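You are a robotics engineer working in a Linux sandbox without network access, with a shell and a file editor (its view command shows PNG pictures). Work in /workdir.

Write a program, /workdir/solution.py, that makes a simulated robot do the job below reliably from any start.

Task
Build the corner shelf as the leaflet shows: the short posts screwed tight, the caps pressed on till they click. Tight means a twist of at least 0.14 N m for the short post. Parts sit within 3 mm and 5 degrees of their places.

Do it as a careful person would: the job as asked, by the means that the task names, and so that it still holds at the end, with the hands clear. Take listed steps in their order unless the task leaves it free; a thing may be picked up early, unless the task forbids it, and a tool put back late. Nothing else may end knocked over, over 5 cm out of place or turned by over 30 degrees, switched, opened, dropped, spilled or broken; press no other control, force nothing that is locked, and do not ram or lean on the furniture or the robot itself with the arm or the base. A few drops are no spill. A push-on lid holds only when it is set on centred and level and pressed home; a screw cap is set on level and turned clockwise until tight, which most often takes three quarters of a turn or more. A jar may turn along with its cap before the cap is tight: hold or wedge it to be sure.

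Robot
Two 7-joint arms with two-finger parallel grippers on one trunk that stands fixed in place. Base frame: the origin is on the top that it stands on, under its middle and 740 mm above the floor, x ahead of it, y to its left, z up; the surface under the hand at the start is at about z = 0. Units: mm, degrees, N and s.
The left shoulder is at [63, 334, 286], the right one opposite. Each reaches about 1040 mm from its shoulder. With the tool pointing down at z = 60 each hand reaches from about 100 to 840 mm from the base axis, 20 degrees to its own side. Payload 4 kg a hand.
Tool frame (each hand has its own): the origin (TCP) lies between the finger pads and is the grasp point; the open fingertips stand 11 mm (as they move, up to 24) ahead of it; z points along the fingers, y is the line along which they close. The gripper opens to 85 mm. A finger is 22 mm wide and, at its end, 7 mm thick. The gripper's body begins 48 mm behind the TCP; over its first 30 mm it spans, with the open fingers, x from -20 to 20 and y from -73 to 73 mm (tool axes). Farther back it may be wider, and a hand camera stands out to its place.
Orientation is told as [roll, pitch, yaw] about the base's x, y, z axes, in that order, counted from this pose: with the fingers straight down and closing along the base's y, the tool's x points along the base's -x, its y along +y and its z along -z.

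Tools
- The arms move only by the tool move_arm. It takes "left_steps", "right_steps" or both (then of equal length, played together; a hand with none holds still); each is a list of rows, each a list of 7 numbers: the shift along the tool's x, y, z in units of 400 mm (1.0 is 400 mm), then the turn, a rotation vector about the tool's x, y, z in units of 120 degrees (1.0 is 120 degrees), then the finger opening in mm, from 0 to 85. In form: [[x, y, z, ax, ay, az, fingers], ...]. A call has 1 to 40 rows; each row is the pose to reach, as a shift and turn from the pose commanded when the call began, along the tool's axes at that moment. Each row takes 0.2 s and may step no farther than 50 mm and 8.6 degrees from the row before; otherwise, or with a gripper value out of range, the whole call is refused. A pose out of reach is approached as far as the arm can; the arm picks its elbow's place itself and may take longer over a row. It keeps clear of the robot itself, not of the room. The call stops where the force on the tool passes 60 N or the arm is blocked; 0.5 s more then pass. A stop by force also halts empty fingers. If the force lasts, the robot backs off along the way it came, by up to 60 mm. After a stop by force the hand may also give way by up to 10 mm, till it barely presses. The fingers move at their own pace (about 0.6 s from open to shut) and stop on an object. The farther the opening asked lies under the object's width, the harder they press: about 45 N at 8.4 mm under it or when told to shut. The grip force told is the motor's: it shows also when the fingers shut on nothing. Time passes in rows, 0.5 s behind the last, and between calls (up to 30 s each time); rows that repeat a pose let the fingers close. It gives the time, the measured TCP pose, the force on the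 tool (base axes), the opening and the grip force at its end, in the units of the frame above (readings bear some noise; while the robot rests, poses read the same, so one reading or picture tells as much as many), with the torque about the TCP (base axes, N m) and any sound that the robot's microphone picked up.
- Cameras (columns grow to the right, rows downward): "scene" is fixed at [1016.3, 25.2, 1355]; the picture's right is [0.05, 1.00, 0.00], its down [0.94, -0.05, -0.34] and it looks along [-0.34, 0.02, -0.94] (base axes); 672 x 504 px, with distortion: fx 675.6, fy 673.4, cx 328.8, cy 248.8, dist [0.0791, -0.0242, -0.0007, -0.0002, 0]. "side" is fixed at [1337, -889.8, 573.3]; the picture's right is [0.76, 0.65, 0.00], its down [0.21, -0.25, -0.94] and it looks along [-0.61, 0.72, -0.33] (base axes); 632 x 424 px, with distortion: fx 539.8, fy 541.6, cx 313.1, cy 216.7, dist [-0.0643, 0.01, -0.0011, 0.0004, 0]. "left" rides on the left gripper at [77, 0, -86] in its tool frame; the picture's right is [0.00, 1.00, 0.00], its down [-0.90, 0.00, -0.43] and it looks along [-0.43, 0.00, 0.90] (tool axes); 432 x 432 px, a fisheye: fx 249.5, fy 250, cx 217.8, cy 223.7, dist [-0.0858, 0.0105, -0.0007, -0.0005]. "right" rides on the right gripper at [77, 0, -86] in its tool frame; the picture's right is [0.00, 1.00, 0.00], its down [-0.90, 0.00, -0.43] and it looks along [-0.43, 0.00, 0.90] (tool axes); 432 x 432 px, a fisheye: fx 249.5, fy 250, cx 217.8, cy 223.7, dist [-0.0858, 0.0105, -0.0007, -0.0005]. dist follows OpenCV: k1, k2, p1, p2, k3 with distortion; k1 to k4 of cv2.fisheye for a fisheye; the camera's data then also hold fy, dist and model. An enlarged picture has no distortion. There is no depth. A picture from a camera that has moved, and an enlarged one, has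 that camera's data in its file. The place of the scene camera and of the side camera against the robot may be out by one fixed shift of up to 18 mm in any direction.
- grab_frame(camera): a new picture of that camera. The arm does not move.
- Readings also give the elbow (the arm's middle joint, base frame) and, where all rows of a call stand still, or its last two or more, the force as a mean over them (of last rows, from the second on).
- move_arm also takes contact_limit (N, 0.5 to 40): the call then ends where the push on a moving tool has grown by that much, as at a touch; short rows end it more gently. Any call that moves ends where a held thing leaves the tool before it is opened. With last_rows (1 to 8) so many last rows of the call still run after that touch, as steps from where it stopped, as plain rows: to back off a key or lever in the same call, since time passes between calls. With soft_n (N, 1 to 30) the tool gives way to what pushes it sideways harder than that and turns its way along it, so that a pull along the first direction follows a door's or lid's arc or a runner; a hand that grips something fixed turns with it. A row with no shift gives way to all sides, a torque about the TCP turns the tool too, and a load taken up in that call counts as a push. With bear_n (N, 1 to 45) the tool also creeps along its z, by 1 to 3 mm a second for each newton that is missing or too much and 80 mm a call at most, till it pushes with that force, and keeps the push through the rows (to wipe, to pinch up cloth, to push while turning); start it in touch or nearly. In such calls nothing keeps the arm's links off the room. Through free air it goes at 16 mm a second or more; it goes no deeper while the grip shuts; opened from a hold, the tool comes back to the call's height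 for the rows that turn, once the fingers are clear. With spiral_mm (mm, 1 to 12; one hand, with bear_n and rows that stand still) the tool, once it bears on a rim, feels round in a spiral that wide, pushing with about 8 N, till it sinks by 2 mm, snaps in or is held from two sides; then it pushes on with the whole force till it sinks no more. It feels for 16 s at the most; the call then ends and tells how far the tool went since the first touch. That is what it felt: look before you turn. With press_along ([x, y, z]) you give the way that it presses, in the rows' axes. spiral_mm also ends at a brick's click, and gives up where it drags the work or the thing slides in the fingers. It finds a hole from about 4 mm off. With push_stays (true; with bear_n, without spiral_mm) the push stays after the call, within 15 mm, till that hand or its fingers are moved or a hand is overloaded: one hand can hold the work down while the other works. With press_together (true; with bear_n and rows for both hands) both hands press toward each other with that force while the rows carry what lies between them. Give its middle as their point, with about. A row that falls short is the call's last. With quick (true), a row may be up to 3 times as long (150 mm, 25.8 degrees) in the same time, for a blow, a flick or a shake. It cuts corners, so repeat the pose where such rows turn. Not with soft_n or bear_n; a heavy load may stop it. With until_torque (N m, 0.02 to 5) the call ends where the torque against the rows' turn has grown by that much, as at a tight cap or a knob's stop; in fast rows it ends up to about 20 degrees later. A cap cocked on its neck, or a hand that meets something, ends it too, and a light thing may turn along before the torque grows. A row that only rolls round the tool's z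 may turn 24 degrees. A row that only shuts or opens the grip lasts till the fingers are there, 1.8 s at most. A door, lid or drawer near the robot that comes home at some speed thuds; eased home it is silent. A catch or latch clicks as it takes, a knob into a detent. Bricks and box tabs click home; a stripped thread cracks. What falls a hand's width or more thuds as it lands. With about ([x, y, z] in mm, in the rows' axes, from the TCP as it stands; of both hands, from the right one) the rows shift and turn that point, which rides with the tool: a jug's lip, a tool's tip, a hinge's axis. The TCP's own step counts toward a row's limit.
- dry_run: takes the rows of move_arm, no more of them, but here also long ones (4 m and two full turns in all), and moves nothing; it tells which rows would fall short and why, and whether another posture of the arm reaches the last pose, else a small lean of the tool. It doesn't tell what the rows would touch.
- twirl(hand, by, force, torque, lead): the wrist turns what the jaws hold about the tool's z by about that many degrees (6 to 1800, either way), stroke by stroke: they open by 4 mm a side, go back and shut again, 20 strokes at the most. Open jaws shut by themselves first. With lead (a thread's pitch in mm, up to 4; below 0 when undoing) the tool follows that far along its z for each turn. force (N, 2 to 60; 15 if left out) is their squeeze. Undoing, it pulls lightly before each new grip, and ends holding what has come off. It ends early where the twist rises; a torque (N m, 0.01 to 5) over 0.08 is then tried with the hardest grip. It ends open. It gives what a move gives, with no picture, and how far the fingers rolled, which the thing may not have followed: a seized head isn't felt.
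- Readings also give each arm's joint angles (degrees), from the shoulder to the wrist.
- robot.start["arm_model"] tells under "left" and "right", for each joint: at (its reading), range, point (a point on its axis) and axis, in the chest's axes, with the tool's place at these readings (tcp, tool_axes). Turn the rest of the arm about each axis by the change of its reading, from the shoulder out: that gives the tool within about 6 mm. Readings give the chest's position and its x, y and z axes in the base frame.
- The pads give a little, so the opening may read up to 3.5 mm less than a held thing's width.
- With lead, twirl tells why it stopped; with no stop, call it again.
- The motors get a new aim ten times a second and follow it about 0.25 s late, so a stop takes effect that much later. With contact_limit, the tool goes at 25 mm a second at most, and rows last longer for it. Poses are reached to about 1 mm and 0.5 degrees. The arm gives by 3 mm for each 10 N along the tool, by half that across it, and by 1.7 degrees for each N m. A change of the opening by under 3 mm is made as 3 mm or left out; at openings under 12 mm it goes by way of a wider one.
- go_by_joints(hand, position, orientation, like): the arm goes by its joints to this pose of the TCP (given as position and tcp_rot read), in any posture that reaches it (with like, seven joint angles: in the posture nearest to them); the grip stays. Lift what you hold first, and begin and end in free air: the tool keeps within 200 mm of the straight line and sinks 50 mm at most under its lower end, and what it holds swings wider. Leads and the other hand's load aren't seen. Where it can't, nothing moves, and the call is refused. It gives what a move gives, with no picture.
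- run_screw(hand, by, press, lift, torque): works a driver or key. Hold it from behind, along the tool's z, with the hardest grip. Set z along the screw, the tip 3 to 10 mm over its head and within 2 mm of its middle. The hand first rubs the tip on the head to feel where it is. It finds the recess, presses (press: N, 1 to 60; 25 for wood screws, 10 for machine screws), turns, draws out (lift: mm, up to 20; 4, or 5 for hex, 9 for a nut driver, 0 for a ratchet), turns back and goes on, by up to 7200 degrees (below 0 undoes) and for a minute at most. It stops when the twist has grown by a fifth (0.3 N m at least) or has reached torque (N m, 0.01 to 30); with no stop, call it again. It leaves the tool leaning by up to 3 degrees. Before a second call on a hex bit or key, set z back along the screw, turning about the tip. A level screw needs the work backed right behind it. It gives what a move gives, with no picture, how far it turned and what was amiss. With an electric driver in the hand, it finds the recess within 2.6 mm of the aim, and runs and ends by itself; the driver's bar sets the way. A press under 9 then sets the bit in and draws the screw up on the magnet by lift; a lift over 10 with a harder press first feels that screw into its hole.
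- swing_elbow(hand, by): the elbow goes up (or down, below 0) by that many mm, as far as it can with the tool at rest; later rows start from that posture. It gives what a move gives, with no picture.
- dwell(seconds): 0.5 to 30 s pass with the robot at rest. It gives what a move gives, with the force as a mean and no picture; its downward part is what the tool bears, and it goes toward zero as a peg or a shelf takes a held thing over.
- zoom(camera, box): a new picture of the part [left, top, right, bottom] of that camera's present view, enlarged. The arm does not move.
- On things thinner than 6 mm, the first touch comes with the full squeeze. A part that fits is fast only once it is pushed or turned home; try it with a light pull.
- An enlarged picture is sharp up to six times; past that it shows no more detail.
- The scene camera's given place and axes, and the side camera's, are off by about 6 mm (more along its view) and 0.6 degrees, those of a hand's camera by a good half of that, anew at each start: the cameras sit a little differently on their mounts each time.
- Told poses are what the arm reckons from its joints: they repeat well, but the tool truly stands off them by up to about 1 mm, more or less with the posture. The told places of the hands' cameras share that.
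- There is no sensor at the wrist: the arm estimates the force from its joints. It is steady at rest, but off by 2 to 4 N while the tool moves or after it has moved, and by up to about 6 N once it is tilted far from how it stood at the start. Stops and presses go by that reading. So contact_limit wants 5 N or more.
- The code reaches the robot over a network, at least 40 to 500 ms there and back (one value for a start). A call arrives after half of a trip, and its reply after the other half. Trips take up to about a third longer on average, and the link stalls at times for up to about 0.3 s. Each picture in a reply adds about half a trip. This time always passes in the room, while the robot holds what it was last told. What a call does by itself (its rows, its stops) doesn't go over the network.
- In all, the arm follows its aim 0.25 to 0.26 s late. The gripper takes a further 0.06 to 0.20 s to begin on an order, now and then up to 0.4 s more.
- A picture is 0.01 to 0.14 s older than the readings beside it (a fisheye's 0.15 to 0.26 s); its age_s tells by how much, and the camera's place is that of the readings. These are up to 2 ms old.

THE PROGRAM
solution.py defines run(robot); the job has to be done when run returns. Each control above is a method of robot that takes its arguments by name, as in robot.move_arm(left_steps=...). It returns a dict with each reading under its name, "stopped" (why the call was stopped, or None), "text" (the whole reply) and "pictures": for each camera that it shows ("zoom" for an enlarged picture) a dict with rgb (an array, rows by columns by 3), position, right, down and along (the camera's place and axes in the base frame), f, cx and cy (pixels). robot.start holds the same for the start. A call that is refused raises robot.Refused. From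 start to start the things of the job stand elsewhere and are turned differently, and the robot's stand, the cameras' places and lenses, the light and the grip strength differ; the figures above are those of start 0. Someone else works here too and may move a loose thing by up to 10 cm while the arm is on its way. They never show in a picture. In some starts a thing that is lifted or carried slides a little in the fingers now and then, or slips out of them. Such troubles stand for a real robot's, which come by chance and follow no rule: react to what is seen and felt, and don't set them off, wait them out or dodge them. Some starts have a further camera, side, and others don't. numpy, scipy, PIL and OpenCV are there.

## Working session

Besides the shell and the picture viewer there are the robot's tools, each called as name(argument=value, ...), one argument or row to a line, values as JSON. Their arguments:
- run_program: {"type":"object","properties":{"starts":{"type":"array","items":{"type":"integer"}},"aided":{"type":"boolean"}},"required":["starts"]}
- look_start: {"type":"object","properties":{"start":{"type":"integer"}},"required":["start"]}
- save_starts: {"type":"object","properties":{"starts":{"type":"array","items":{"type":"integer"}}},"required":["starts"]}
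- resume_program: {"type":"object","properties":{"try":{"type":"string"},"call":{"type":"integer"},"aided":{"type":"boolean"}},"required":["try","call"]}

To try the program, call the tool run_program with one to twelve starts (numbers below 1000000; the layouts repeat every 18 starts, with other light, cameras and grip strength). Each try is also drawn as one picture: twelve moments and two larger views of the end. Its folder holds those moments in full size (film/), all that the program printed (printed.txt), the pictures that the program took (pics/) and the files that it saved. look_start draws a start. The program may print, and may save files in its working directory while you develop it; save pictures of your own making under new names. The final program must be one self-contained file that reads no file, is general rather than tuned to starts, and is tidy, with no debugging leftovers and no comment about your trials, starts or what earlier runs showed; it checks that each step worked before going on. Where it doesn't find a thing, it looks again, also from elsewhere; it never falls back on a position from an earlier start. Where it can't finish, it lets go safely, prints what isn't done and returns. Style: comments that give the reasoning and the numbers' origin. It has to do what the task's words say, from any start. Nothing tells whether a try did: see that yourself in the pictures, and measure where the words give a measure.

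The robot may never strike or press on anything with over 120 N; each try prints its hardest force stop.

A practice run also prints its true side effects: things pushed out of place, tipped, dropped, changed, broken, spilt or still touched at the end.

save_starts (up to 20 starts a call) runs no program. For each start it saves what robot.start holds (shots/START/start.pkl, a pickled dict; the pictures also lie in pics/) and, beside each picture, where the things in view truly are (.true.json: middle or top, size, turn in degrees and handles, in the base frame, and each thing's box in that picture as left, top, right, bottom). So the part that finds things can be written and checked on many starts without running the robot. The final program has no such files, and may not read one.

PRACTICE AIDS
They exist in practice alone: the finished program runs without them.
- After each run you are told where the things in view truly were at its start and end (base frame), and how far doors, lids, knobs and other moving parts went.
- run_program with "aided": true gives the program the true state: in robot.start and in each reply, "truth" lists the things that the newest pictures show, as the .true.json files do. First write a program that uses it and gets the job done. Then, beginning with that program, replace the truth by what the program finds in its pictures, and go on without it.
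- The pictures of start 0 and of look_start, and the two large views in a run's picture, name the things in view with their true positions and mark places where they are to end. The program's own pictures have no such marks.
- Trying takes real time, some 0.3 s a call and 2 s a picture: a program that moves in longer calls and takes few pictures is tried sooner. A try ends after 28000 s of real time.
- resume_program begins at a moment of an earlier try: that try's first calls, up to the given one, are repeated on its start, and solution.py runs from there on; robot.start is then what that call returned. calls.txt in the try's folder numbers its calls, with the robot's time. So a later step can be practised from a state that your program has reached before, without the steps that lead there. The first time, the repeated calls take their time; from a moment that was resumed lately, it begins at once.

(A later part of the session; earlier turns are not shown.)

```bash
cd /workdir/dev; cat h_build.py z_debug.py
```

```text
# ---------------------------------------------------------------------------------------------
# The leaflet's steps.
# ---------------------------------------------------------------------------------------------

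def apart(a, b):
    """How far two poses of a tier differ at its seats."""
    return float(np.linalg.norm(a(SEATS) - b(SEATS), axis=1).max())


class Place:
    """Where a part belongs: on a seat of a tier, or (a tier) over three posts."""

    def __init__(self, kind, on, seat=None):
        self.kind, self.on, self.seat = kind, on, seat
        self.part, self.fast = None, False

    @property
    def done(self):
        return self.part and (self.fast or self.kind not in (SHORT, CAP))

    @property
    def pose(self):
        if self.seat is not None:
            return self.on.part.pose @ Pose(self.seat)
        # The tier goes where its holes best match the tips of the posts.
        tips = np.array([post.part.pose(Z * post.kind.height) for post in self.on])
        have, want = ((points - points.mean(axis=0)) @ (1, 1j, 0) for points in (SEATS, tips))
        R = turn(Z * np.angle(np.vdot(have, want), deg=True))
        shoulder = self.on[0].pose.p[2] + self.on[0].kind.body + 0.5
        return Pose((*(tips.mean(axis=0) - R @ SEATS.mean(axis=0))[:2], shoulder), R)

    def fill(self, part):
        self.part, part.built = part, True


class Job(Bench):
    def __init__(self, robot):
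        super().__init__(robot)
        tier = Place(BOTTOM, None)
        self.places = [tier]
        for kind in (SHORT, LONG, CAP):
            self.places += [Place(kind, tier, seat) for seat in SEATS]
            if kind is not CAP:
                tier = Place(HOLED, self.places[-3:])
                self.places.append(tier)

    @property
    def to_do(self):
        return [place for place in self.places if not place.done]

    def strike(self, place):
        if place.part:
            self.room.parts.remove(place.part)
        place.part, place.fast = None, False

    def review(self, hand):
        """Measures the top tier and what stands on it, and strikes from the record what is not in its place."""
        room = self.room
        top = [place for place in self.places if isinstance(place.kind, Tier) and place.part][-1]
        above = [place for place in self.places if place.on is top]
        tier, height = top.part, PLATE + above[0].kind.height
        posts = [part for part in room.parts if part.built and part.kind in PEGS and part.middle[2] > tier.pose.p[2] - 60]
        views = look(room, self.use(hand), tier.middle + Z * height / 3, 125, room.parts,
                     [tier.pose(lathe([(0, 40), (height, 18)], seat)) for seat in SEATS])
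        bare = [view.without(posts) for view in views]
        pose = fit(tier.kind, tier.pose, bare, (3, 3, 2, 1, 1, 2), (6, 4, 3, 2, 1.5, 1, 1))
        self.notes = [(support(tier.kind, pose, bare), (tier.pose.inv() @ pose).p, rotvec(tier.pose.R.T @ pose.R))]
        level = Pose((*pose.p[:2], tier.pose.p[2]), turn(Z * bearing(pose.R[:, 0])))
        if support(tier.kind, pose, bare) < 0.4 or apart(pose, level) > 3:
            if top.kind is HOLED:
                for place in [top] + above:
                    self.strike(place)
            raise Mishap(f"the {top.kind.name} does not lie as it should")
        tier.pose = level
        for k, place in enumerate(above):
            pose = fit(place.kind, place.pose, views[k::3], (1, 1, 4, 2, 2, 1), (6, 4, 3, 2, 1.5, 1, 1))
            high = pose.p[2] - place.pose.p[2]
            self.notes.append((support(place.kind, pose, views[k::3]), pose.p - place.pose.p, angle(pose.axis, Z)))
            if support(place.kind, pose, views[k::3]) < 0.3 or high > PROUD[place.kind] + 3:
                self.strike(place)
                continue
            if not place.part:
                place.fill(Part(place.kind, pose))
                room.parts.append(place.part)
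            place.part.pose, place.fast = pose, place.fast and high < 3

    def set_on(self, place):
        """Sets a round part on its peg, and lets it go there."""
        kind = place.kind
        plan = self.fetch(kind, place.pose + Z * PROUD[kind])
        hand, peg = plan.hand, Part(PEGS[kind], place.pose)
        clear = peg.kind.height - PROUD[kind]
        # From this height the camera sees the peg past the part, in the arm's posture for setting it on.
        travel(self.room, hand, plan.place + Z * (clear + 40))
        views = snap(hand, *frames(peg))
        self.look_in_hand(hand)
        views = [view.without([Part(kind, hand.pose @ hand.carried)]) for view in views]
        seen = fit(peg.kind, peg.pose, views, (2, 2, 0.05, 0.1, 0.1, 0.1), (4, 3, 2, 1.5, 1, 1))
        log("peg", seen.p - peg.pose.p, support(peg.kind, seen, views))
        tool = plan.aimed(Pose((seen if support(peg.kind, seen, views) > 0.4 else peg.pose).p + Z * PROUD[kind]))
        hand.settle(tool + Z * (clear + 5))
        hand.sounds = ""
        hand.feel(Z * -(clear + 10))
        log("foot", hand.pose.p - tool.p)
        if hand.pose.p[2] - tool.p[2] > 2.8:
            hand.bear(8, spiral_mm=4)
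            log("foot", hand.pose.p - tool.p)
        if hand.pose.p[2] - tool.p[2] > 2.8 and "snap" not in hand.sounds:
            raise Mishap(f"a {kind.name} does not go onto its {peg.kind.name}")
        self.let_go(hand)
        place.fill(plan.part)
        place.part.pose = Pose(place.part.pose.p)
        place.fast = kind is CAP and "snap" in hand.sounds

    def from_above(self, part, hold):
        """The hand and the tool pose for working along the axis of a part that stands in its place."""
        options = [(0.5 * (hand is not self.busy) + abs(wrap(bearing(tool.R[:, 0]) - bearing(hand.aim.R[:, 0]))) / 400, (hand, tool))
                   for hand in self.hands for _, tool in spun(Pose(part.pose.p), hold)]
        found = cheapest(options, lambda option: (crowding(self.room, option[0], part, option[1])[0], option))[1]
        if found is None:
            raise Mishap(f"there is no room to get at a {part.kind.name}")
        return found

    def tighten(self, place):
        """Four turns bring a post home. The twist asked is well over the 0.14 N m, as it is only estimated;
        the pads slip at about 0.4 N m, which the thread bears."""
        hand, tool = self.from_above(place.part, holds(SHORT, 0)[-1][1])
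        self.approach(hand, place.part, tool, SHORT.width + 14)
        # A rise may be no more than the tier catching in its jig, so it has to come twice in a row.
        place.fast = any(hand.twirl(1800, 0.2) and hand.twirl(45, 0.22) for _ in range(5))
        hand.grip(SHORT.width + 16)
        hand.withdraw(Z * 65)

    def press_home(self, place):
        """Presses on a cap's flat top with the shut fingers, no harder than it takes to click."""
        hand, tool = self.from_above(place.part, Pose(Z * (CAP.height + fingertip(0)), DOWN))
        self.use(hand).grip(0)
        travel(self.room, hand, tool + Z * 25)
        hand.settle(tool + Z * 6)
        hand.sounds = ""
        if hand.feel(Z * -12):
            for force in (12, 20, 28, 36, 45):
                if "snap" not in hand.sounds:
                    hand.bear(force)
            # If even the hardest press is silent, the cap has clicked before; the review tells if it is down.
            place.fast = True
        log("press", hand.sounds, hand.pose.p - tool.p)
        hand.withdraw(Z * 45)

    def square_up(self):
        """Screwing moves the bottom tier within the play of its jig; this slides it back to the middle."""
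        room, base = self.room, self.room.base
        plan = plan_tier(room, self.hands, base, room.jig)[1]
        if plan and apart(base.pose, room.jig) > 2:
            self.approach(plan.hand, base, plan.pick, plan.pick_opening)
            plan.hand.grip(0)
            goal = room.jig @ base.pose.inv() @ plan.hand.pose
            plan.hand.move(Pose((*goal.p[:2], plan.hand.aim.p[2]), swing(goal.axis, plan.hand.aim.axis) @ goal.R), step=1.5, contact_limit=10)
            plan.hand.grip(plan.pick_opening)
            plan.hand.withdraw(Z * HOVER)
            base.pose = room.jig

    def take_tier(self, tier, goal):
        room = self.room
        room.parts.remove(tier)
        tier = self.inspect_tier(tier.middle, tier.pose.p[2] + vec(0, -20))
        if tier is None:
            raise Mishap("a holed tier is no longer where it was")
        plan = plan_tier(room, self.hands, tier, goal)[1]
        if plan is None:
            raise Mishap("there is no room to grip a holed tier")
        self.take(plan)
        return plan

    def lay_tier(self, place):
        room = self.room
        if not room.loose(HOLED):
            raise Mishap("no holed tier is to be seen")
        if place.on[0].kind is SHORT:
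            self.square_up()
        tier = min(room.loose(HOLED), key=lambda tier: plan_tier(room, self.hands, tier, place.pose)[0])
        self.review(self.nearest(tier.middle))
        if self.to_do[0] is not place:
            raise Mishap("a post is not in its place")
        plan = self.take_tier(tier, place.pose)
        hand, clear = plan.hand, place.on[0].kind.height - place.on[0].kind.body
        for _ in range(3):
            travel(room, hand, plan.aimed(place.pose) + Z * (clear + 25))
            self.look_in_hand(hand)
            hand.settle(plan.aimed(place.pose) + Z * (clear + 5))
            hand.feel(Z * -(clear + 9))
            # A tier that catches on a spigot tips in the fingers, with too little force to be felt.
            self.look_in_hand(hand)
            log("tier off", apart(hand.pose @ hand.carried, place.pose))
            if apart(hand.pose @ hand.carried, place.pose) < 4.5:
                break
            hand.withdraw(Z * (clear + 25))
        else:
            raise Mishap("a holed tier does not go over the spigots")
        self.let_go(hand)
        place.fill(plan.part)
        place.part.pose = place.pose

    def work_on(self, place):
        if place.kind is HOLED:
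            self.lay_tier(place)
        elif not place.part:
            self.set_on(place)
        if not place.done:
            (self.tighten if place.kind is SHORT else self.press_home)(place)
        self.review(self.busy)
        if not place.done:
            raise Mishap(f"a {place.kind.name} is not home")

    def free_hands(self):
        """Puts back what is still held, and takes both hands out of the work."""
        for hand in sorted(self.hands, key=lambda hand: hand is not self.busy):
            hand.rest()
            if hand.held and hand.width > hand.held.kind.width / 2:
                hand.withdraw(Z * 30)
                self.set_down(hand.plan.undone())
            hand.plan = None
            if hand.pose.p[2] < 380:
                hand.grip(max(hand.width, 8) + 4 * (hand.reading("grasp_force") > 5))
                hand.withdraw(hand.pose.axis * -HOVER)
                hand.move(hand.drawn_in(Pose((*hand.aim.p[:2], 380), hand.aim.R)))
            self.park(hand)

    def take_stock(self):
        """Looks at everything anew."""
        if self.room is None:
            self.set_up()
            self.places[0].fill(self.room.base)
            self.survey_tiers()
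        else:
            self.survey_tiers()
            self.clear_shelf()
            self.review(self.busy)
        if self.to_do:
            self.survey(self.to_do[0].kind)

    def clear_shelf(self):
        """A tier that has come down on the shelf is in its place, or else goes back onto its rests."""
        room, place = self.room, next((place for place in self.to_do if place.kind is HOLED), None)
        for tier in room.loose(HOLED):
            if room.base.kind.distance(room.base.pose.inv()(tier.pose(HOLED.skin)) * (1, 1, 0)).min() > 2:
                continue
            if place is self.to_do[0] and apart(tier.pose, place.pose) < 4:
                place.fill(tier)
                tier.pose = place.pose
                continue
            rests = [room.jig @ Pose((0, y, 17)) for y in (-255, 255)]
            self.set_down(self.take_tier(tier, max(rests, key=lambda rest: room.gap(rest(HOLED.skin), [tier] + room.fixtures, 60))))


def run(robot):
    job, trouble = Job(robot), None
    # Each mishap leads to a fresh look at everything; the limit only keeps the robot from trying for ever.
    for _ in range(14):
        try:
            if trouble:
                job.free_hands()
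            job.take_stock()
            while job.to_do:
                job.work_on(job.to_do[0])
            break
        except Exception as error:
            trouble = error
            log("TROUBLE", repr(error), _tb.format_exc()[-900:] if not isinstance(error, Mishap) else "")
    with contextlib.suppress(Mishap, robot.Refused):
        job.free_hands()
    if job.to_do:
        print(f"Not done: {', '.join(place.kind.name for place in job.to_do)}. Last trouble: {trouble}")


# ---- DEV ONLY ----
import time as _time, pickle as _pickle, traceback as _tb, os as _os
np.set_printoptions(precision=1,suppress=True,linewidth=200)
_LOG=open('log.txt','w'); _T0=_time.time(); _B=[None]; _N=[0]
def log(*a):
    t=max(h.reply['time_s'] for h in _B[0].hands) if _B[0] else 0
    print('%5.0f/%4.0f'%(t,_time.time()-_T0),*a,file=_LOG,flush=True)
def _d(x):
    if isinstance(x,Part): return '%s%s t%.0f b%.0f'%(x.kind.name[0].upper(),x.middle,x.tilt,bearing(x.pose.axis if isinstance(x.kind,Round) else x.pose.R[:,0]))
    if isinstance(x,Hand): return x.name
    if isinstance(x,Pose): return 'P%s lean%.0f cam%.0f'%(x.p,angle(x.axis,-Z),bearing(x.R[:,0]))
    if isinstance(x,Transfer): return '%s %s -> %s open %.0f/%.0f'%(x.hand.name,_d(x.pick),_d(x.place),x.pick_opening,x.place_opening)
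    if isinstance(x,(list,tuple)): return '['+', '.join(map(_d,x))+']'
    if isinstance(x,Place): return x.kind.name
    if isinstance(x,(Round,Tier)): return x.name
    if isinstance(x,float): return '%.2f'%x
    return str(x)
def _draw(v,items):
    im=v.image[...,2::-1].clip(0,255).astype(np.uint8).copy(); im[v.image[...,3]<0.5,2]//=2
    for kind,pose in items:
        rel=v.pose.inv()@pose
        try:
            for P,N,t in kind.edges(rel.inv().p,lambda q:v.pixels(rel(q))):
                if len(P):
                    for u in v.pixels(rel(P)): cv2.circle(im,tuple(int(a) for a in np.clip(u*16,-1e6,1e6)),9,(0,0,255),-1,cv2.LINE_AA,4)
        except Exception: pass
    return im
_VIEWS=[]
def _dump(tag,items):
    if not _VIEWS: return
    _os.makedirs('dbg',exist_ok=True); _N[0]+=1
    cv2.imwrite('dbg/%03d_%s.jpg'%(_N[0],tag),np.hstack([cv2.resize(_draw(v,items),(int(432*v.image.shape[1]/v.image.shape[0]),432)) for v in _VIEWS[-6:]]))
    _pickle.dump(([(np.dstack([v.raw,(v.image[...,3]*255).astype(np.uint8)]),v.f,v.centre,v.carrier.p,v.carrier.R,v.camera.told.p,v.camera.told.R,v.camera.error,v.camera.mat) for v in _VIEWS],[(k.name,p.p,p.R) for k,p in items]),open('dbg/%03d_%s.pkl'%(_N[0],tag),'wb'))
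    _VIEWS.clear(); return _N[0]
_vi=View.__init__
def _vi2(self,picture,*a): _vi(self,picture,*a); self.raw=picture['rgb']; _VIEWS.append(self)
View.__init__=_vi2
def _trace(cls,name,dump=False,extra=None):
    f=getattr(cls,name)
    def g(self,*a,**k):
        if cls.__name__!='Hand': _B[0]=_B[0] or self
        t=_time.time(); r='RAISED'
        try:
            r=f(self,*a,**k); return r
        finally:
            n=''
            if dump and self.room:
                held={id(h.held):h for h in self.hands}
                n=_dump(name,[(p.kind,_VIEWS[-1].carrier@held[id(p)].carried if id(p) in held and name=='look_in_hand' else p.pose) for p in self.room.parts]) if _VIEWS else ''
            log(name,_d(a),'=>',_d(r),extra(self,*a) if extra and not isinstance(r,str) else '','#%s'%n if n else '','(%.0fs)'%(_time.time()-t))
    setattr(cls,name,g)
_pl=Hand.play
def _play(self,poses,**o):
    r=_pl(self,poses,**o)
    if (not r and o.get('contact_limit')!=5) or 'bear_n' in o or _txt(self.reply).strip(): log('   play',self.name,{k:v for k,v in o.items() if k!='press_along'},len(poses),'goal',poses[-1].p,'at',self.pose.p,'F',self.reading('contact_force'),'w',self.width,'T',self.reading('ft_torque')*10,'stop:',(self.reply['stopped'] or '')[:90],'|',_txt(self.reply))
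    return r
Hand.play=_play
_trace(Hand,'jump',extra=lambda h,*a:h.joints)
_trace(Bench,'calibrate',extra=lambda s,h,r:(s.bases[h].p,h.camera.error))
_trace(Bench,'set_up',True)
_trace(Bench,'survey',True,lambda s,w:_d([p for p in s.room.parts if not p.built]))
_trace(Job,'review',True,lambda s,h:_d(s.notes)); _trace(Job,'square_up',True); _trace(Job,'clear_shelf'); _trace(Bench,'inspect_tier',True); _trace(Bench,'survey_tiers',True,lambda s:_d(s.room.loose(HOLED))); _trace(Job,'set_on',True); _trace(Bench,'approach',True,lambda s,h,p,*a:_d(p))
_trace(Bench,'inspect',True); _trace(Bench,'take',True,lambda s,p:(p.hand.width,p.hand.joints)); _trace(Bench,'choose'); _trace(Bench,'set_down',True,lambda s,p:_d(p.part))
_trace(Bench,'look_in_hand',True,lambda s,h:_d((h.seen,h.carried.p,h.carried.axis*57.3)))
def _txt(r): return ' '.join(l for l in r['text'].split('\n') if not l.startswith(('left_','right_','chest','time_s','stopped','left joints','right joints')))[:400]
class _Count:
    def __init__(s,robot,n=0): s._r,s.n=robot,n
    def __getattr__(s,k):
        f=getattr(s._r,k)
        if k in('start','Refused'): return f
        def g(**a):
            s.n+=1; r=f(**a)
            if k=='twirl': log('   twirl',a,'->',r[a['hand']+'_position'],r[a['hand']+'_ft_torque'],'stop:',r['stopped'],'|',_txt(r))
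            snd=[(kk,v) for kk,v in r.items() if 'sound' in kk or 'heard' in kk]
            if snd: log('   SOUND',k,snd)
            return r
        return g
_KINDS={k:v for k,v in globals().items() if isinstance(v,(Round,Tier))}
def _save(b,tag):
    class P(_pickle.Pickler):
        def persistent_id(s,o):
            if o is b.robot: return 'robot'
            if isinstance(o,(Round,Tier)): return next(k for k,v in _KINDS.items() if v is o)
            if isinstance(o,type) and o.__name__ in globals() and globals()[o.__name__] is o: return 'C'+'#'+o.__name__
    for h in b.hands: h.reply={k:v for k,v in h.reply.items() if k!='pictures'}
    with open('state_%s.pkl'%tag,'wb') as f: P(f).dump((b,b.robot.n))
    log('STATE',tag,'call',b.robot.n)
def _load(robot,path):
    robot=_Count(robot)
    class U(_pickle.Unpickler):
        def persistent_load(s,k): return robot if k=='robot' else globals()[k[2:]] if k.startswith('C#') else _KINDS[k]
    b,robot.n=U(open(path,'rb')).load(); _B[0]=b
    return b

RESUME=None
_run=run; _wo=Job.work_on
def _wo2(self,place):
    _save(self,'c%d'%self.robot.n); log('=== WORK',self.places.index(place),place.kind.name); _wo(self,place)
Job.work_on=_wo2
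_fh=Job.free_hands
def _fh2(self):
    if self.room: _save(self,'f%d'%self.robot.n)
    _fh(self)
Job.free_hands=_fh2
def run(robot):
    global Job
    if RESUME:
        b=_load(robot,RESUME); J=Job; Job=lambda r:b
        _ts=J.take_stock; first=[1]
        def ts(self):
            if first:
                first.clear()
                if 'state_f' in RESUME: raise Mishap('resumed')
            else: _ts(self)
        J.take_stock=ts
        _run(b.robot)
    else: _run(_Count(robot))
    log('END')
```

```bash
cd /workdir/dev; cat g_job.py
```

```text
# ---------------------------------------------------------------------------------------------
# Finding the kit and handling its parts.
# ---------------------------------------------------------------------------------------------

KIT = {SHORT: 3, LONG: 3, CAP: 3, HOLED: 2}


def mat_shades(base, views):
    """How the board's mat looks in these pictures: the coolest third of what shows of the board."""
    grid = np.stack(np.meshgrid(*(np.arange(a + 10, b - 10, 5) for a, b in BOARD.T), [BOARD_TOP]), -1)
    colours = np.vstack([view.sample(view.project(base(grid[:, :, 0]))).reshape(-1, 4) for view in views])
    found = shades(colours[colours[:, 3] > 0.999])
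    return np.median(found[found[:, 1] <= np.percentile(found[:, 1], 33)], axis=0)


def overlap(a, b):
    """Whether the core of round part a lies in b, so that not both can be real."""
    core = a.kind.middle + (a.kind.skin - a.kind.middle) * (0.5, 0.5, 0.8)
    return b.kind.distance(b.pose.inv()(a.pose(core))).min() < -1.5 or norm(a.middle - b.middle) < 15


def centred(kind, carried):
    """A round part's pose in the tool frame, once the pads have brought its axis between them."""
    return Pose(carried(kind.middle) * (1, 0, 1), swing(carried.axis, carried.axis * (1, 0, 1)) @ carried.R) @ Pose(-kind.middle)


class Bench:
    def __init__(self, robot):
        self.robot, self.room = robot, None
        self.hands = [Hand(robot, name) for name in ("right", "left")]
        pictures = robot.start["pictures"]
        for hand in self.hands:
            hand.camera = Camera(pictures[hand.name], hand.pose.inv() @ camera_pose(pictures[hand.name]))
        self.scene = Camera(pictures["scene"], camera_pose(pictures["scene"]))
        self.busy = self.hands[0]
        self.bases = {}         # the bottom tier's pose as each arm reckons it

    @staticmethod
    def home(hand):
        """High up on its own side: out of the other arm's way and of the scene camera's sight."""
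        return Pose((450, 450 * hand.side, 390), down(0))

    def park(self, hand):
        if norm(hand.aim.p - self.home(hand).p) > 5:
            travel(self.room, hand, self.home(hand))

    def use(self, hand):
        """Only one arm is over the work at a time."""
        for other in self.hands:
            if other is not hand:
                self.park(other)
        self.busy = hand
        return hand

    def nearest(self, point):
        return self.use(self.hands[int(point[1] > 0)])

    def overview(self, points):
        picture = self.robot.zoom(camera="scene", box=self.scene.box(Pose(), points))["pictures"]["zoom"]
        return View(picture, self.scene, Pose())

    def set_up(self):
        """Finds the bottom tier, and calibrates all three cameras on it."""
        for hand in self.hands:
            hand.move(hand.aim + Z * max(390 - hand.aim.p[2], 0))
            hand.jump(self.home(hand))
        view = self.overview(corners((200, -600, 0), (800, 600, 0)))
        tiers = [fit(HOLED, pose, [view], (20, 20, 0.1, 0.1, 0.1, 5)) for y in (-330, 0, 330)
                 for score, pose in spot(view, HOLED, attitudes(HOLED), vec(500, y, 30), 200, 4, 3) if score > 0.5]
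        # The bottom tier lies between the other two, and shows studs where they show holes.
        for rough in sorted(tiers, key=lambda pose: support(HOLED, pose, [view]) - support(BOTTOM, pose, [view])):
            if all(self.calibrate(hand, rough) for hand in self.hands):
                break
        else:
            raise Mishap("the bottom tier is not to be seen")
        self.room = Room(Part(BOTTOM, self.bases[self.hands[0]].towards(self.bases[self.hands[1]], 0.5)))
        base = self.room.base.pose
        self.scene.mat = mat_shades(base, [view])
        view = self.overview(base(corners((-40, -40, 0), (210, 210, 0))))
        self.scene.told = self.scene.told + (base.p - fit(BOTTOM, rough + Z * (base.p - rough.p), [view], (20, 20, 0.1, 0.1, 0.1, 5)).p)
        fit(BOTTOM, base, [view], np.full(6, 0.01), camera=self.scene)

    def calibrate(self, hand, rough):
        """Six pictures from all round tell the tier's place apart from the camera's mounting error.
        The tier's height is known from the top that it stands on, which fixes the scale."""
        middle, views = rough(vec(75, 75, 0)), []
        for side, lean, offset in ((-90, 0, (-60, -70, 270)), (-90, 0, (90, -30, 240)), (0, 0, (70, -60, 270)),
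                                   (90, 0, (90, 40, 240)), (90, 0, (-60, 70, 270)), (70 * hand.side, 25, (70, 170 * hand.side, 220))):
            travel(None, hand, camera_at(hand, middle + offset, side, lean))
            views += snap(hand, rough(np.vstack([ring(195, 0, 8, span=90), corners((-20, -20, 0), (0, 190, 30))])))
        travel(None, hand, self.home(hand))
        pose = spot(views[1], HOLED, attitudes(HOLED), vec(*middle[:2], -TABLE_TOP), 60, 3, 1)[0][1]
        hand.camera.error = np.zeros(6)
        pose = fit(BOTTOM, pose, views, (20, 20, 0.3, 0.2, 0.2, 5), (10, 8, 6, 4, 3, 2, 1.5, 1, 1), hand.camera)
        self.bases[hand], hand.camera.mat = pose, mat_shades(pose, views)
        return support(BOTTOM, pose, views) > max(0.45, support(HOLED, pose, views))

    def missing(self, kind):
        return KIT[kind] - sum(part.kind is kind for part in self.room.parts)

    def tiles(self):
        """The board and the table round it, in four enlarged pictures of the scene camera."""
        for hand in self.hands:
            self.park(hand)
        middles = self.room.jig([(165, y, BOARD_TOP) for y in (-305, -55, 195, 445)])
        return [(middle, self.overview(middle + corners((-260, -190, 0), (260, 190, 0)))) for middle in middles]

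    def survey_tiers(self):
        """Finds the loose tiers anew. One that the scene camera misses may have come down on the shelf."""
        room, tiles = self.room, self.tiles()
        before, built = room.loose(HOLED), [part for part in room.parts if part.built]
        room.parts = [part for part in room.parts if part not in before]
        hints = [(score, Part(HOLED, fit(HOLED, pose, [view], (10, 10, 3, 1, 1, 5)))) for middle, view in tiles
                 for score, pose in spot(view.without(built), HOLED, attitudes(HOLED), middle + vec(-60, 0, 25), 150, 4, 2)]
        hints.sort(key=lambda hint: -hint[0])

        def fresh(part):
            return self.missing(HOLED) and all(norm((part.middle - other.middle)[:2]) > 80 for other in room.loose(HOLED))

        for score, part in hints:
            if score > 0.6 and fresh(part):
                room.parts.append(part)
        if self.missing(HOLED):
            top = max(part.pose(part.kind.skin)[:, 2].max() for part in built)
            self.inspect_tier(vec(*room.base.middle[:2], top), top - vec(0, 25, 50, 80))
        for _, part in hints[:5]:
            if fresh(part):
                self.inspect_tier(part.middle, room.board + vec(0, 25, 50, 80))

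    def inspect_tier(self, centre, heights):
        room = self.room
        views = look(room, self.nearest(centre), centre, 145, room.parts)
        merit, part = tier_reading(room, views, centre, heights)
        if merit > 0.45:
            room.parts.append(part)
            return part
        return None

    def survey(self, wanted):
        """Finds the loose round parts anew. The scene camera tells where to look, the close-ups what is there."""
        room, hints = self.room, []
        before = [part for kind in PEGS for part in room.loose(kind)]
        tiles = self.tiles()
        room.parts = [part for part in room.parts if part not in before]
        for middle, view in tiles:
            view = view.without(room.parts)
            for kind, x in itertools.product(PEGS, (-125, 125)):
                hints += [(score, Part(kind, pose)) for score, pose in spot(view, kind, attitudes(kind), middle + X * x, 126, 2, 5)]
        hints.sort(key=lambda hint: -hint[0])
        likely = [hint for score, hint in hints if score > 0.45]
        room.parts += [part for part in before if any(hint.kind is part.kind and norm((hint.middle - part.middle)[:2]) < 12 for hint in likely)]
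        looked = []

        def follow(point, half=45.0):
            if all(norm(point - place) > 0.6 * half for place in looked):
                looked.append(point)
                with contextlib.suppress(OutOfSight):
                    self.inspect(room.floor(point), half)

        def unexplained(hint):
            return self.missing(hint.kind) and not any(overlap(hint, part) for part in room.parts)

        # Upright long posts are in the hands' way, so they count as there until they have been looked at.
        tall = [hint for hint in likely if hint.kind is LONG and hint.tilt < 10 and unexplained(hint)][:self.missing(LONG)]
        room.parts += tall
        for hint in tall + likely:
            if hint in room.parts or unexplained(hint):
                follow(vec(*hint.middle[:2], room.board))
        # What is still missing may have fallen onto a tier, or lie where the scene camera cannot make it out.
        tiers = room.loose(HOLED) + [max((part for part in room.parts if part.built and isinstance(part.kind, Tier)), key=lambda tier: tier.middle[2])]
        further = [(tier.middle + Z, 75) for tier in tiers[::-1]]
        further += [(vec(*hint.middle[:2], room.board), 45) for _, hint in hints if hint.kind is wanted and unexplained(hint)][:5]
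        grid = room.jig([(x, y, BOARD_TOP) for x in (-10, 115, 240) for y in range(-340, 560, 125)])
        further += [(point, 66) for point in sorted(grid, key=lambda point: norm(point - room.base.middle))]
        for point, half in further:
            if wanted in PEGS and self.missing(wanted):
                follow(point, half)

    def inspect(self, centre, half):
        """Renews what is known of the loose round parts whose middles lie within `half` of a place."""
        room = self.room

        def there(part):
            off = part.middle - centre
            return part.kind in PEGS and not part.built and np.abs(off[:2]).max() < half and -25 < off[2] < 75

        views = look(room, self.nearest(centre), centre, half + 40, [part for part in room.parts if there(part)])
        room.parts = [part for part in room.parts if not there(part)]
        covers = [part for part in room.parts if part.middle[2] > centre[2] + 8 and (part.built or part.kind is HOLED)]
        views = [view.without(covers) for view in views]
        found = [entry for kind in PEGS for entry in readings(room, kind, views, centre, half + 6)]
        for merit, part in sorted(found, key=lambda entry: -entry[0]):
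            if merit > 0.42 and self.missing(part.kind) and not any(overlap(part, other) for other in room.parts):
                room.rest(part, views[0].pose.p / 2 + views[1].pose.p / 2)
                room.parts.append(part)
        return [part for part in room.parts if there(part)]

    def approach(self, hand, part, tool, opening):
        """Brings the open jaws round a part, after a last look from close by:
        it may have been moved while the arm was on its way."""
        room, kind, before = self.room, part.kind, part.pose
        self.use(hand).grip(opening)
        travel(room, hand, tool + tool.axis * -HOVER)
        covers = [other for other in room.loose(HOLED) if other.middle[2] > part.middle[2] + 10]
        views = [view.without(covers) for view in snap(hand, *frames(part))]
        part.pose = fit(kind, before, views, (1.5, 1.5, 1.5, 1, 1, 1), (3, 2, 1.5, 1, 1))
        if support(kind, part.pose, views) < 0.3:
            raise Mishap(f"a {kind.name} is no longer where it was")
        if kind in PEGS and not part.built:
            room.rest(part, views[0].pose.p)
        tool = part.pose @ before.inv() @ tool
        hand.settle(tool + tool.axis * -22)
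        hand.move(hand.aim + tool.axis * 22, step=5, contact_limit=10)
        if norm(hand.pose.p - tool.p) > 3:
            raise Mishap(f"the fingers met something on their way to a {kind.name}")

    def take(self, plan):
        """Grips a part as planned and lifts it."""
        room, hand, part = self.room, plan.hand, plan.part
        self.approach(hand, part, plan.pick, plan.pick_opening)
        hand.grip(0)
        hand.plan, hand.carried = plan, hand.pose.inv() @ part.pose
        self.check_grip(hand)
        if part.kind in PEGS:
            hand.carried = centred(part.kind, hand.carried)
            shift = room.way_out(part, np.vstack([part.pose(part.kind.skin), hand.pose(gripper_skin(round(hand.width)))]))
            if shift is not None and shift.any():
                hand.move(hand.aim + shift, step=5, contact_limit=15)
        plan.pick = hand.aim
        if not hand.move(hand.aim + Z * 40, step=15):
            raise Mishap(f"a {part.kind.name} did not come up")
        self.check_grip(hand)

    def check_grip(self, hand):
        """The opening reads up to 3.5 mm under the width of what is held."""
        if not -4 < hand.width - hand.held.kind.width < 2.5:
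            raise Mishap(f"a {hand.held.kind.name} is not in the {hand.name} hand as it should be")

    def look_in_hand(self, hand):
        """Measures how the held part sits now: it can slide and turn between the pads, but no more."""
        kind, carried, doubt = hand.held.kind, hand.carried, (4, 4, 4, 4, 4, 1)
        if kind in PEGS:
            # Turned so that its own y is the tool's, which makes the doubts easy to state.
            carried, doubt = carried @ Pose(R=turn(Z * (bearing(carried.R[1]) - 90))), (4, 0.5, 4, 0.5, 4, 0.1)
        pads = Pose(Z * (fingertip(kind.width) - 8))
        near = [(0, 0, 0), (-7, 0, 0), (7, 0, 0), (0, 7, 0), (0, -5, 0), (0, 0, -8), (0, 0, 8)]
        for margin, slides in ((12, near), (30, itertools.product((-10, 0, 10), (0, 10), range(-36, 37, 12)))):
            views = snap(hand, *frames(Part(kind, hand.pose @ carried), margin))
            self.check_grip(hand)
            starts = [views[0].carrier @ pads.nudged(vec(x, 0, z, 0, lean, 0)) @ pads.inv() @ carried for x, z, lean in slides]
            poses = [fit(kind, start, views, doubt, (5, 4, 3, 2, 1.5, 1, 1)) for start in starts]
            merits = [support(kind, pose, views) for pose in poses]
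            hand.seen = max(merits), merits[0]
            if max(merits) > 0.42:
                hand.carried = views[0].carrier.inv() @ poses[int(np.argmax(merits))]
                return
        raise Mishap(f"a {kind.name} is not to be seen in the {hand.name} hand")

    def let_go(self, hand):
        plan, hand.plan = hand.plan, None
        plan.part.pose = hand.pose @ hand.carried
        hand.grip(plan.place_opening)
        hand.withdraw(hand.aim.axis * -HOVER)

    def set_down(self, plan):
        """Sets the held part down, feeling for what it comes to rest on."""
        hand = plan.hand
        hand.plan = plan
        travel(self.room, hand, plan.place + Z * 30)
        clear = 8
        try:
            self.look_in_hand(hand)
        except Mishap:
            clear = 30
        hand.move(plan.aimed(plan.goal) + Z * clear, step=10)
        hand.feel(Z * -(clear + 4))
        self.let_go(hand)

    def fetch(self, kind, goal):
        """Gets a round part of this kind into a hand, held so that it can go to its goal, and gives the plan."""
        room = self.room
        if not room.loose(kind):
            raise Mishap(f"no {kind.name} is to be seen")
        # One that has fallen onto a tier comes first, as it would be in the way there.
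        part = min(room.loose(kind), key=lambda part: self.choose(part, goal)[0] - 20 * (room.floor(part.middle)[2] > room.board))
        for _ in range(4):
            near = [found for found in self.inspect(room.floor(part.middle), 25) if found.kind is kind]
            if not near:
                raise Mishap(f"a {kind.name} is no longer where it was")
            part = min(near, key=lambda found: norm(found.middle - part.middle))
            _, plan, final = self.choose(part, goal)
            if plan is None:
                raise Mishap(f"there is no room to grip a {kind.name}")
            self.take(plan)
            if final:
                return plan
            self.set_down(plan)
        raise Mishap(f"a {kind.name} does not stay as it is set down")

    def choose(self, part, goal):
        """The next move for a part: to its goal if it can be turned upright on the way, else upright
        onto the board, else flat onto the board so that it can be stood up from there."""
        room, kind = self.room, part.kind

        def upright():
            return [(0.1 * rank, placed(kind, spot + kind.middle)) for rank, spot in enumerate(room.free_places(part))]

        def flat():
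            poses = [placed(kind, spot + Z * kind.radius, heading(way)) for spot in room.free_places(part) for way in range(90, 271, 45)]
            costs = [(standing_up(room, self.hands, part, pose), pose) for pose in poses]
            return [(cost, pose) for cost, pose in costs if cost < np.inf and norm(pose.p - part.pose.p) > 15]

        best, shift = (np.inf, None, False), room.way_out(part)
        for handicap, goals in ((0, lambda: [(0, goal)]), (6, upright), (7, flat)):
            if best[0] > handicap + 1:
                cost, plan = plan_transfer(room, self.hands, part, goals())
                if cost + handicap < best[0]:
                    best = cost + handicap, plan, handicap == 0
        return (best[0] + (10 if shift is None else norm(shift) / 10), *best[1:])


def frames(part, margin=9.0):
    """What to enlarge in order to measure a part: a round one as a whole, a tier by its three corners."""
    if isinstance(part.kind, Tier):
        return [part.pose(lathe([(0, 29 + margin), (LIP_TOP, 29 + margin)], seat)) for seat in SEATS]
    points = part.pose(part.kind.skin)
    return [np.vstack([points + step for step in margin * np.vstack([np.eye(3), -np.eye(3)])])]
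```

```bash
cd /workdir/dev; cat e_room.py f_eyes.py
```

```text
# ---------------------------------------------------------------------------------------------
# The room, as far as it is known, and the choice of grips in it.
# ---------------------------------------------------------------------------------------------

class Room:
    def __init__(self, base):
        self.base, self.parts = base, [base]
        self.jig, self.board = base.pose, base.pose.p[2] + BOARD_TOP
        base.built = True
        blocks = [((12, -15, -8), (158, 0, 6)), ((-15, 12, -8), (0, 158, 6)),            # the jig's bars
                  ((-500, -900, -23), (130, -410, 170)), ((-500, 530, -23), (200, 900, 170))]   # other workplaces
        blocks += [((231, y - 4, -8), (239, y + 4, 0)) for y in (-250, -185, -120, 25, 85, 145)]   # storage pins
        blocks += [((229, y - 6, -8), (241, y + 6, 10)) for y in (290, 355, 420)]
        blocks += [((x, y, -8), (x + 11, y + 77, 17)) for x in (39, 108) for y in (-222, 287)]   # the holed tiers' rests
        self.fixtures = [Part(Block(*block), base.pose) for block in blocks]
        self.fixtures += [Part(Block((170, -17, -8), (184, 17, 6)), base.pose @ Pose(R=turn(45 * Z))),   # the jig's stop
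                          Part(Block((-150, -140, 0), (0, 310, 310)), base.pose @ Pose((-50, 0, -23), turn(-22 * Y)))]  # leaflet

    def loose(self, kind):
        return [part for part in self.parts if part.kind is kind and not part.built]

    def height(self, points):
        """How far the nearest of the points is off the table and the board."""
        local = self.jig.inv()(points)
        local = local[local[:, 2] < local[:, 2].min() + 20]
        return min(local[:, 2].min() - TABLE_TOP, to_box(local, (*BOARD[0], -99), (*BOARD[1], BOARD_TOP)).min())

    def gap(self, points, skip=(), enough=25.0):
        """How far the nearest of the points is off all things, up to `enough`."""
        low, high = points.min(axis=0), points.max(axis=0)
        for thing in self.parts + self.fixtures:
            middle, reach = thing.middle, thing.kind.size + max(enough, 0)
            if thing not in skip and norm(middle - np.clip(middle, low, high)) < reach:
                near = points[((points - middle) ** 2).sum(axis=1) < reach ** 2]
                if len(near):
                    enough = min(enough, thing.kind.distance(thing.pose.inv()(near)).min())
        return float(enough)

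    def floor(self, point):
        """The place under a point at which a part would lie: on a tier, or else on the board."""
        tops = [tier.middle[2] for tier in self.parts if isinstance(tier.kind, Tier) and tier.middle[2] < point[2]
                and tier.kind.distance(tier.pose.inv()([(*point[:2], tier.middle[2] - 4)]))[0] < 0]
        return vec(*point[:2], max(tops, default=self.board))

    def floating(self, part):
        """How far a part is off what could bear it; below 0 if it sticks in that."""
        def below(thing):
            if isinstance(thing.kind, Block):
                return thing.pose(thing.kind.high)[2] < part.middle[2]
            return thing is not part and (thing.built or isinstance(thing.kind, Tier)) and thing.middle[2] < part.middle[2]

        points = part.pose(part.kind.skin)
        return min(self.height(points), self.gap(points, [thing for thing in self.parts + self.fixtures if not below(thing)], 60))

    def way_out(self, part, cloud=None):
        """The least level shift after which a part (or a cloud of points) can be lifted: it may lie under a tier's edge."""
        cloud = part.pose(part.kind.skin) if cloud is None else cloud
        least = min(self.gap(cloud, [part]), 2.5) - 1
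        for length, way in [(0, 0), *itertools.product(range(10, 100, 10), range(0, 360, 30))]:
            path = [heading(way) * length + Z * up for up in range(5, 45, 6)] + [heading(way) * along for along in range(length, 0, -8)]
            if all(self.gap(cloud + shift, [part], 5) > least for shift in path):
                return heading(way) * (length and length + 5)
        return None

    def rest(self, part, eye):
        """Pictures tell the depth least well, but a loose part rests on something, mostly flat."""
        for axis in (Z, -Z, part.pose.axis * (1, 1, 0) + 1e-9):
            if angle(part.pose.axis, axis) < 4:
                part.pose = Pose(part.middle, swing(part.pose.axis, axis) @ part.pose.R) @ Pose(-part.kind.middle)
        ray = part.middle - eye
        part.pose = part.pose + ray * -np.clip(self.floating(part), -3, 3) / ray[2]

    def free_places(self, part, count=5):
        """Roomy spots on the board, apart from each other."""
        spots = self.jig([(x, y, BOARD_TOP) for x in range(100, 270, 12) for y in range(-280, 330, 12)])
        room = np.array([self.gap(spot[None] + 5 * Z, [part], 60) for spot in spots])
        room -= 0.02 * np.linalg.norm(spots - self.jig((180, 85, 0)), axis=1)
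        for _ in range(count):
            best = spots[room.argmax()]
            room[np.linalg.norm(spots - best, axis=1) < 70] = -np.inf
            yield best


MOST_LEAN = 56.0       # beyond this the wrist comes down among the things on the board
SLANTS = [0] + [sign * slant for slant in (15, 30, 37, 45, 53, 60, 75, 90, 105, 120, 135) for sign in (1, -1)]
HOVER = 45.0           # the hand stops this far short of a grip, and looks once more


@functools.lru_cache(maxsize=None)
def holds(kind, slant):
    """Tool poses in a round part's frame, the jaws across it and `slant` degrees off its axis,
    each with a cost that grows as less of the pads bears on it and as its weight gains leverage."""
    R, tip = DOWN @ turn(Y * slant), fingertip(2 * kind.radius)
    straight = kind.profiles[0][1][0]
    band = np.array([(x, 0, z) for x in (-2.5, 0, 2.5) for z in np.arange(0.5, straight)])
    found = []
    for at in ([7.0] if kind is CAP else straight * vec(0.3, 0.5, 0.7, 0.87)):
        for depth in ((14.0,) if slant == 0 and kind is not CAP else (-1, 1, 3, 5, 7, 9)):
            for aside in ((0, -8, 8) if kind is CAP else (0,)):
                hold = Pose(Z * at - R @ vec(aside, 0, tip - depth), R)
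                x, _, z = hold.inv()(band).T
                bearing_on = band[(abs(x) < 10.5) & (z < tip - 0.5) & (z > tip - 37)]
                length = len(bearing_on) / 3
                if length >= 4 and kind.distance(hold(gripper_skin(round(2 * kind.radius + 8)))).min() > 2:
                    lever = (bearing_on[:, 2].mean() - 0.55 * straight) * np.sin(np.radians(slant))
                    found.append((3 * max(1 - length / min(straight, 20), 0) ** 2 + (lever / 30) ** 2 + (aside / 14) ** 2, hold))
    return found


def spun(pose, hold):
    """The tool poses that a hold gives on a round part: any way round if the part stands,
    with the jaws level if it lies. Each comes with the cost of its lean."""
    if abs(pose.axis[2]) > 0.96:
        spins = range(0, 360, 15)
    else:
        spins = bearing(pose.R[2]) + vec(0, 180)
    tools = (pose @ Pose(R=turn(Z * spin)) @ hold for spin in spins)
    return [((angle(tool.axis, -Z) / 60) ** 2, tool) for tool in tools if angle(tool.axis, -Z) < MOST_LEAN]


def cheapest(options, judge):
    """Of (cost, option) pairs, the one that is cheapest once `judge` has added its part.
    `judge` gives (further cost, result) and is slow, so hopeless options are not judged."""
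    best = np.inf, None
    for cost, option in sorted(options, key=lambda pair: pair[0]):
        if cost > best[0] - 0.1:
            break
        further, result = judge(option)
        if cost + further < best[0]:
            best = cost + further, result
    return best


def strain(hand, *poses):
    """Cost of the arm's posture at these poses."""
    cost = 0.0
    for pose in poses:
        q = hand.posture(pose)
        if q is None:
            return np.inf
        cost = max(cost, max(1 - hand.chain.margin(q) / 25, 0) + max(1 - q[5] / 35, 0) + abs(q[2]) / 100)
    return cost


def crowding(room, hand, part, tool):
    """Cost of opening and shutting the jaws round a part at this tool pose, and how wide they may open."""
    width = part.kind.width
    if norm(hand.wrist(tool)) > REACH or room.height(tool(gripper_skin(round(width)))) < 1.3:
        return np.inf, None
    best = np.inf, None
    for extra, cost in ((14, 0), (9, 0.3), (5, 1.0)):
        skin = gripper_skin(round(width + extra))
        points = np.vstack([(tool + tool.axis * -back)(skin) for back in (0, 15, 30)])
        gap = room.gap(points, [part], 10)
        if gap > 1 and room.height(points) > 1.3:
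            best = min(best, (cost + 3 * (1 - gap / 10) ** 2, (tool, width + extra)), key=lambda pair: pair[0])
        if best[0] < 0.3:
            break
    if best[1] is None:
        return best
    return best[0] + strain(hand, tool, tool + tool.axis * -HOVER), best[1]


class Transfer:
    """How a part gets from where it is to a goal."""

    def __init__(self, hand, part, hold, pick, place):
        self.hand, self.part, self.hold = hand, part, hold
        (self.pick, self.pick_opening), (self.place, self.place_opening) = pick, place
        self.goal = self.place @ hold.inv()

    def undone(self):
        """The transfer that puts the part back."""
        return Transfer(self.hand, self.part, self.hold, (self.place, self.place_opening), (self.pick, self.pick_opening))

    def aimed(self, goal):
        """The tool pose that puts the part at a goal, for how it really sits in the hand."""
        carried = self.hand.carried
        if isinstance(self.part.kind, Tier):
            return goal @ carried.inv()
        R = swing(self.place.R @ carried.axis, goal.axis) @ self.place.R
        return Pose(goal.p - R @ carried.p, R)


def standing_up(room, hands, part, pose):
    """Cost of the grip that would stand a part up if it lay in this pose."""
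    options = [(cost + lean, (hand, tool)) for slant in (45, -45) for cost, hold in holds(part.kind, slant)
               for lean, tool in spun(pose, hold) for hand in hands]
    return cheapest(options, lambda option: crowding(room, option[0], part, option[1]))[0]


def plan_transfer(room, hands, part, goals):
    """The cheapest transfer of a round part to one of the goals (poses with costs), and its cost."""
    def judge(option):
        hand, hold, picks = option
        pick_cost, pick = cheapest(picks, lambda tool: crowding(room, hand, part, tool))
        if pick is None:
            return np.inf, None
        places = [(cost + lean + 0.3 * (norm(hand.wrist(tool)) > 640), tool) for cost, goal in goals for lean, tool in spun(goal, hold)]
        place_cost, place = cheapest(places, lambda tool: crowding(room, hand, part, tool))
        return pick_cost + place_cost - leans[id(hold)], place and Transfer(hand, part, hold, pick, place)

    options, leans = [], {}
    for slant in SLANTS if goals else ():
        for cost, hold in holds(part.kind, slant):
            picks, places = spun(part.pose, hold), spun(goals[0][1], hold)
            if not (picks and places):
                break
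            leans[id(hold)] = min(lean for lean, _ in picks) + min(lean for lean, _ in places)
            options += [(cost + leans[id(hold)] + 0.5 * (hand.side * part.middle[1] < 0), (hand, hold, picks)) for hand in hands]
    return cheapest(options, judge)


def plan_tier(room, hands, tier, goal):
    """A tier is held by a lip, level with its centre of mass (72 mm from the corner) so that it does not swing."""
    def judge(option):
        hand, hold = option
        (pick_cost, pick), (place_cost, place) = (crowding(room, hand, tier, pose @ hold) for pose in (tier.pose, goal))
        return pick_cost + place_cost, pick and place and Transfer(hand, tier, hold, pick, place)

    options, height = [], PLATE + 2.5 + fingertip(LIP_THICK)
    for along, (way, lip), back in itertools.product((72, 62, 85, 100), ((0, X), (90, Y)), (0, 180)):
        hold = Pose(lip * along + (X + Y - lip) * LIP_THICK / 2 + Z * height, down(way + back))
        options += [(abs(along - 72) / 15 + back / 180 + 0.5 * (hand.side * tier.middle[1] < 0), (hand, hold)) for hand in hands]
    return cheapest(options, judge)


# ---------------------------------------------------------------------------------------------
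# Getting about and looking.
# ---------------------------------------------------------------------------------------------

class Mishap(Exception):
    """A step went wrong in a way that a fresh look and another go may mend."""


class OutOfSight(Mishap):
    """The hand cannot get its camera over a place."""


def travel(room, hand, goal):
    """Up, across and down, no higher than needed: what may slip should not fall far."""
    cloud = gripper_skin(round(hand.width))
    if hand.held:
        cloud = np.vstack([cloud, hand.carried(hand.held.kind.skin)])

    def free(pose):
        points = pose(cloud)
        return room is None or min(room.gap(points, [hand.held]), room.height(points)) >= 18

    start = hand.aim
    for height in np.arange(max(start.p[2], goal.p[2]), 460, 20):
        ends = [hand.drawn_in(Pose((*pose.p[:2], height), pose.R)) for pose in (start, goal)]
        if not all(map(free, ends)):
            continue
        ways = ([hand.drawn_in(pose) for pose in way] for way in glides(*ends))
        way = next((way for way in ways if hand.chain.follows(way, hand.joints)), None)
        if way is None:
            break
        if all(map(free, way)):
            if hand.play(line(start, ends[0]) + way + line(ends[1], goal)):
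                return
            if hand.reply["stopped"]:
                raise Mishap(f"the {hand.name} hand was stopped on its way: {hand.reply['stopped']}")
            break
    # The rows would run a joint into its limit, so the arm changes its posture high above the work.
    high = [hand.drawn_in(Pose((*pose.p[:2], 400), swing(pose.axis, -Z) @ pose.R)) for pose in (hand.aim, goal)]
    hand.move(hand.drawn_in(Pose(high[0].p, hand.aim.R)))
    hand.jump(high[1])
    if hand.reply["stopped"] or not hand.move(hand.drawn_in(Pose(high[1].p, goal.R)), goal):
        raise Mishap(f"the {hand.name} hand did not get to its goal")


def snap(hand, *frames):
    """An enlarged picture of each set of points, once the arm has come to rest."""
    hand.rest()
    boxes = [hand.camera.box(hand.pose, points) for points in frames]
    pictures = [hand.robot.zoom(camera=hand.name, box=box)["pictures"]["zoom"] for box in boxes]
    # A picture's axes are told with more digits than the tool's.
    return [View(picture, hand.camera, Pose(hand.pose.p, camera_pose(picture).R @ hand.camera.told.R.T), hand.width)
            for picture in pictures]


def camera_at(hand, place, side, lean=0.0):
    """The tool pose that puts the hand's camera at a place."""
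    R = down(side, lean)
    return Pose(place - R @ hand.camera.mount.p, R)


def look(room, hand, centre, radius, skip=(), frames=None):
    """Pictures from two places above, 30 degrees apart. The fingers leave a window of 28 degrees to
    either side of the tool's direction, which sets the least distance."""
    def judge(option):
        side, eyes = option
        tools = [camera_at(hand, eye, side) for eye in eyes]
        if any(norm(hand.wrist(tool)) > REACH or room.gap(tool(gripper_skin(85))) < 20 for tool in tools):
            return np.inf, None
        blocked = sum(room.gap(np.linspace(centre + Z * 12, eye, 40), skip, 8) < 8 for eye in eyes)
        return blocked + strain(hand, *tools), tools

    options, now = [], bearing(hand.aim.R[:, 0])
    for side, further, aside in itertools.product(range(0, 360, 45), (0, 50, 120, 200), range(-1, 8)):
        distance = max(215, 2.2 * radius) + further
        middle = centre + Z * distance + (aside >= 0) * heading(45 * aside) * 0.25 * distance
        if (middle - centre) @ heading(side) > radius - 0.5 * distance:
            eyes = sorted((middle + heading(side + way) * 0.27 * distance for way in (90, -90)), key=lambda eye: norm(eye - hand.aim.p))
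            options.append((further / 100 + 0.4 * (aside >= 0) + abs(wrap(side - now)) / 400, (side, eyes)))
    tools = cheapest(options, judge)[1]
    if tools is None:
        raise OutOfSight(f"the {hand.name} hand cannot look there")
    views = []
    for tool in tools:
        travel(room, hand, tool)
        views += snap(hand, *(frames or [lathe([(0, radius), (0.6 * radius, 0.7 * radius)]) + centre]))
    return views


def readings(room, kind, views, centre, half):
    """Ways to read close-ups as a round part of this kind that rests near `centre`: (merit, part)."""
    def tried(pose):
        pose = fit(kind, pose, views, (3, 3, 3, 6, 6, 6), (3, 2, 1.5))
        part = Part(kind, fit(kind, pose, views, reaches=(1.5, 1, 1)))
        return support(kind, part.pose, views) * np.exp(-(room.floating(part) / 10) ** 2), part

    starts = []
    for view in views:
        for score, seen in spot(view, kind, attitudes(kind), centre, half, 1.5, 4 + int(half / 15)):
            # One picture leaves the depth open: the part may be down on the table, or lean from the board's edge.
            ray = seen(kind.middle) - view.pose.p
            leans = [(-8, -14), (-8, 14)] if kind is not CAP and abs(seen.axis[2]) < 0.5 else [(-8, 0)]
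            for drop, lean in [(0, 0), (-15, 0)] + leans:
                pose = placed(kind, seen(kind.middle) + ray * drop / ray[2], turn(np.cross(Z, seen.axis) * lean) @ seen.axis)
                if score > 0.3 and abs(room.floating(Part(kind, pose))) < 6:
                    starts.append(pose)
    found = [tried(pose) for pose in starts]
    # A hard shadow along one side can draw a fit off, and one end may lie on something: doubtful ones are begun again.
    if found and max(merit for merit, _ in found) < 0.55:
        for pose in starts[:1] + starts[len(starts) // 2:][:1]:
            found += [tried(pose + heading(way) * 3) for way in range(0, 360, 60)]
            found += [tried(placed(kind, pose(kind.middle) + Z * 8, turn(np.cross(Z, pose.axis) * lean) @ pose.axis)) for lean in (-14, 14)]
    # A post's body suits either way round, so the spigot has to decide.
    if kind is not CAP:
        found += [tried(part.pose @ Pose(Z * kind.body, turn(X * 180))) for merit, part in found if merit > 0.4 and part.tilt > 45]
    return found


def tier_reading(room, views, centre, heights):
    """The best way to read two wide pictures as a loose tier near `centre`, however it leans: (merit, part)."""
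    found = [(0.0, None)]
    for view, height in itertools.product(views, heights):
        for _, pose in spot(view, HOLED, attitudes(HOLED), vec(*centre[:2], height), 70, 3, 2):
            pose = fit(HOLED, pose, views, (30, 30, 30, 20, 20, 10), (16, 12, 8, 6, 4, 3, 2, 1.5, 1, 1))
            if all(norm(pose.p - other.pose.p) > 12 for other in room.parts if isinstance(other.kind, Tier)):
                found.append((support(HOLED, pose, views), Part(HOLED, pose)))
    return max(found, key=lambda entry: entry[0])
```

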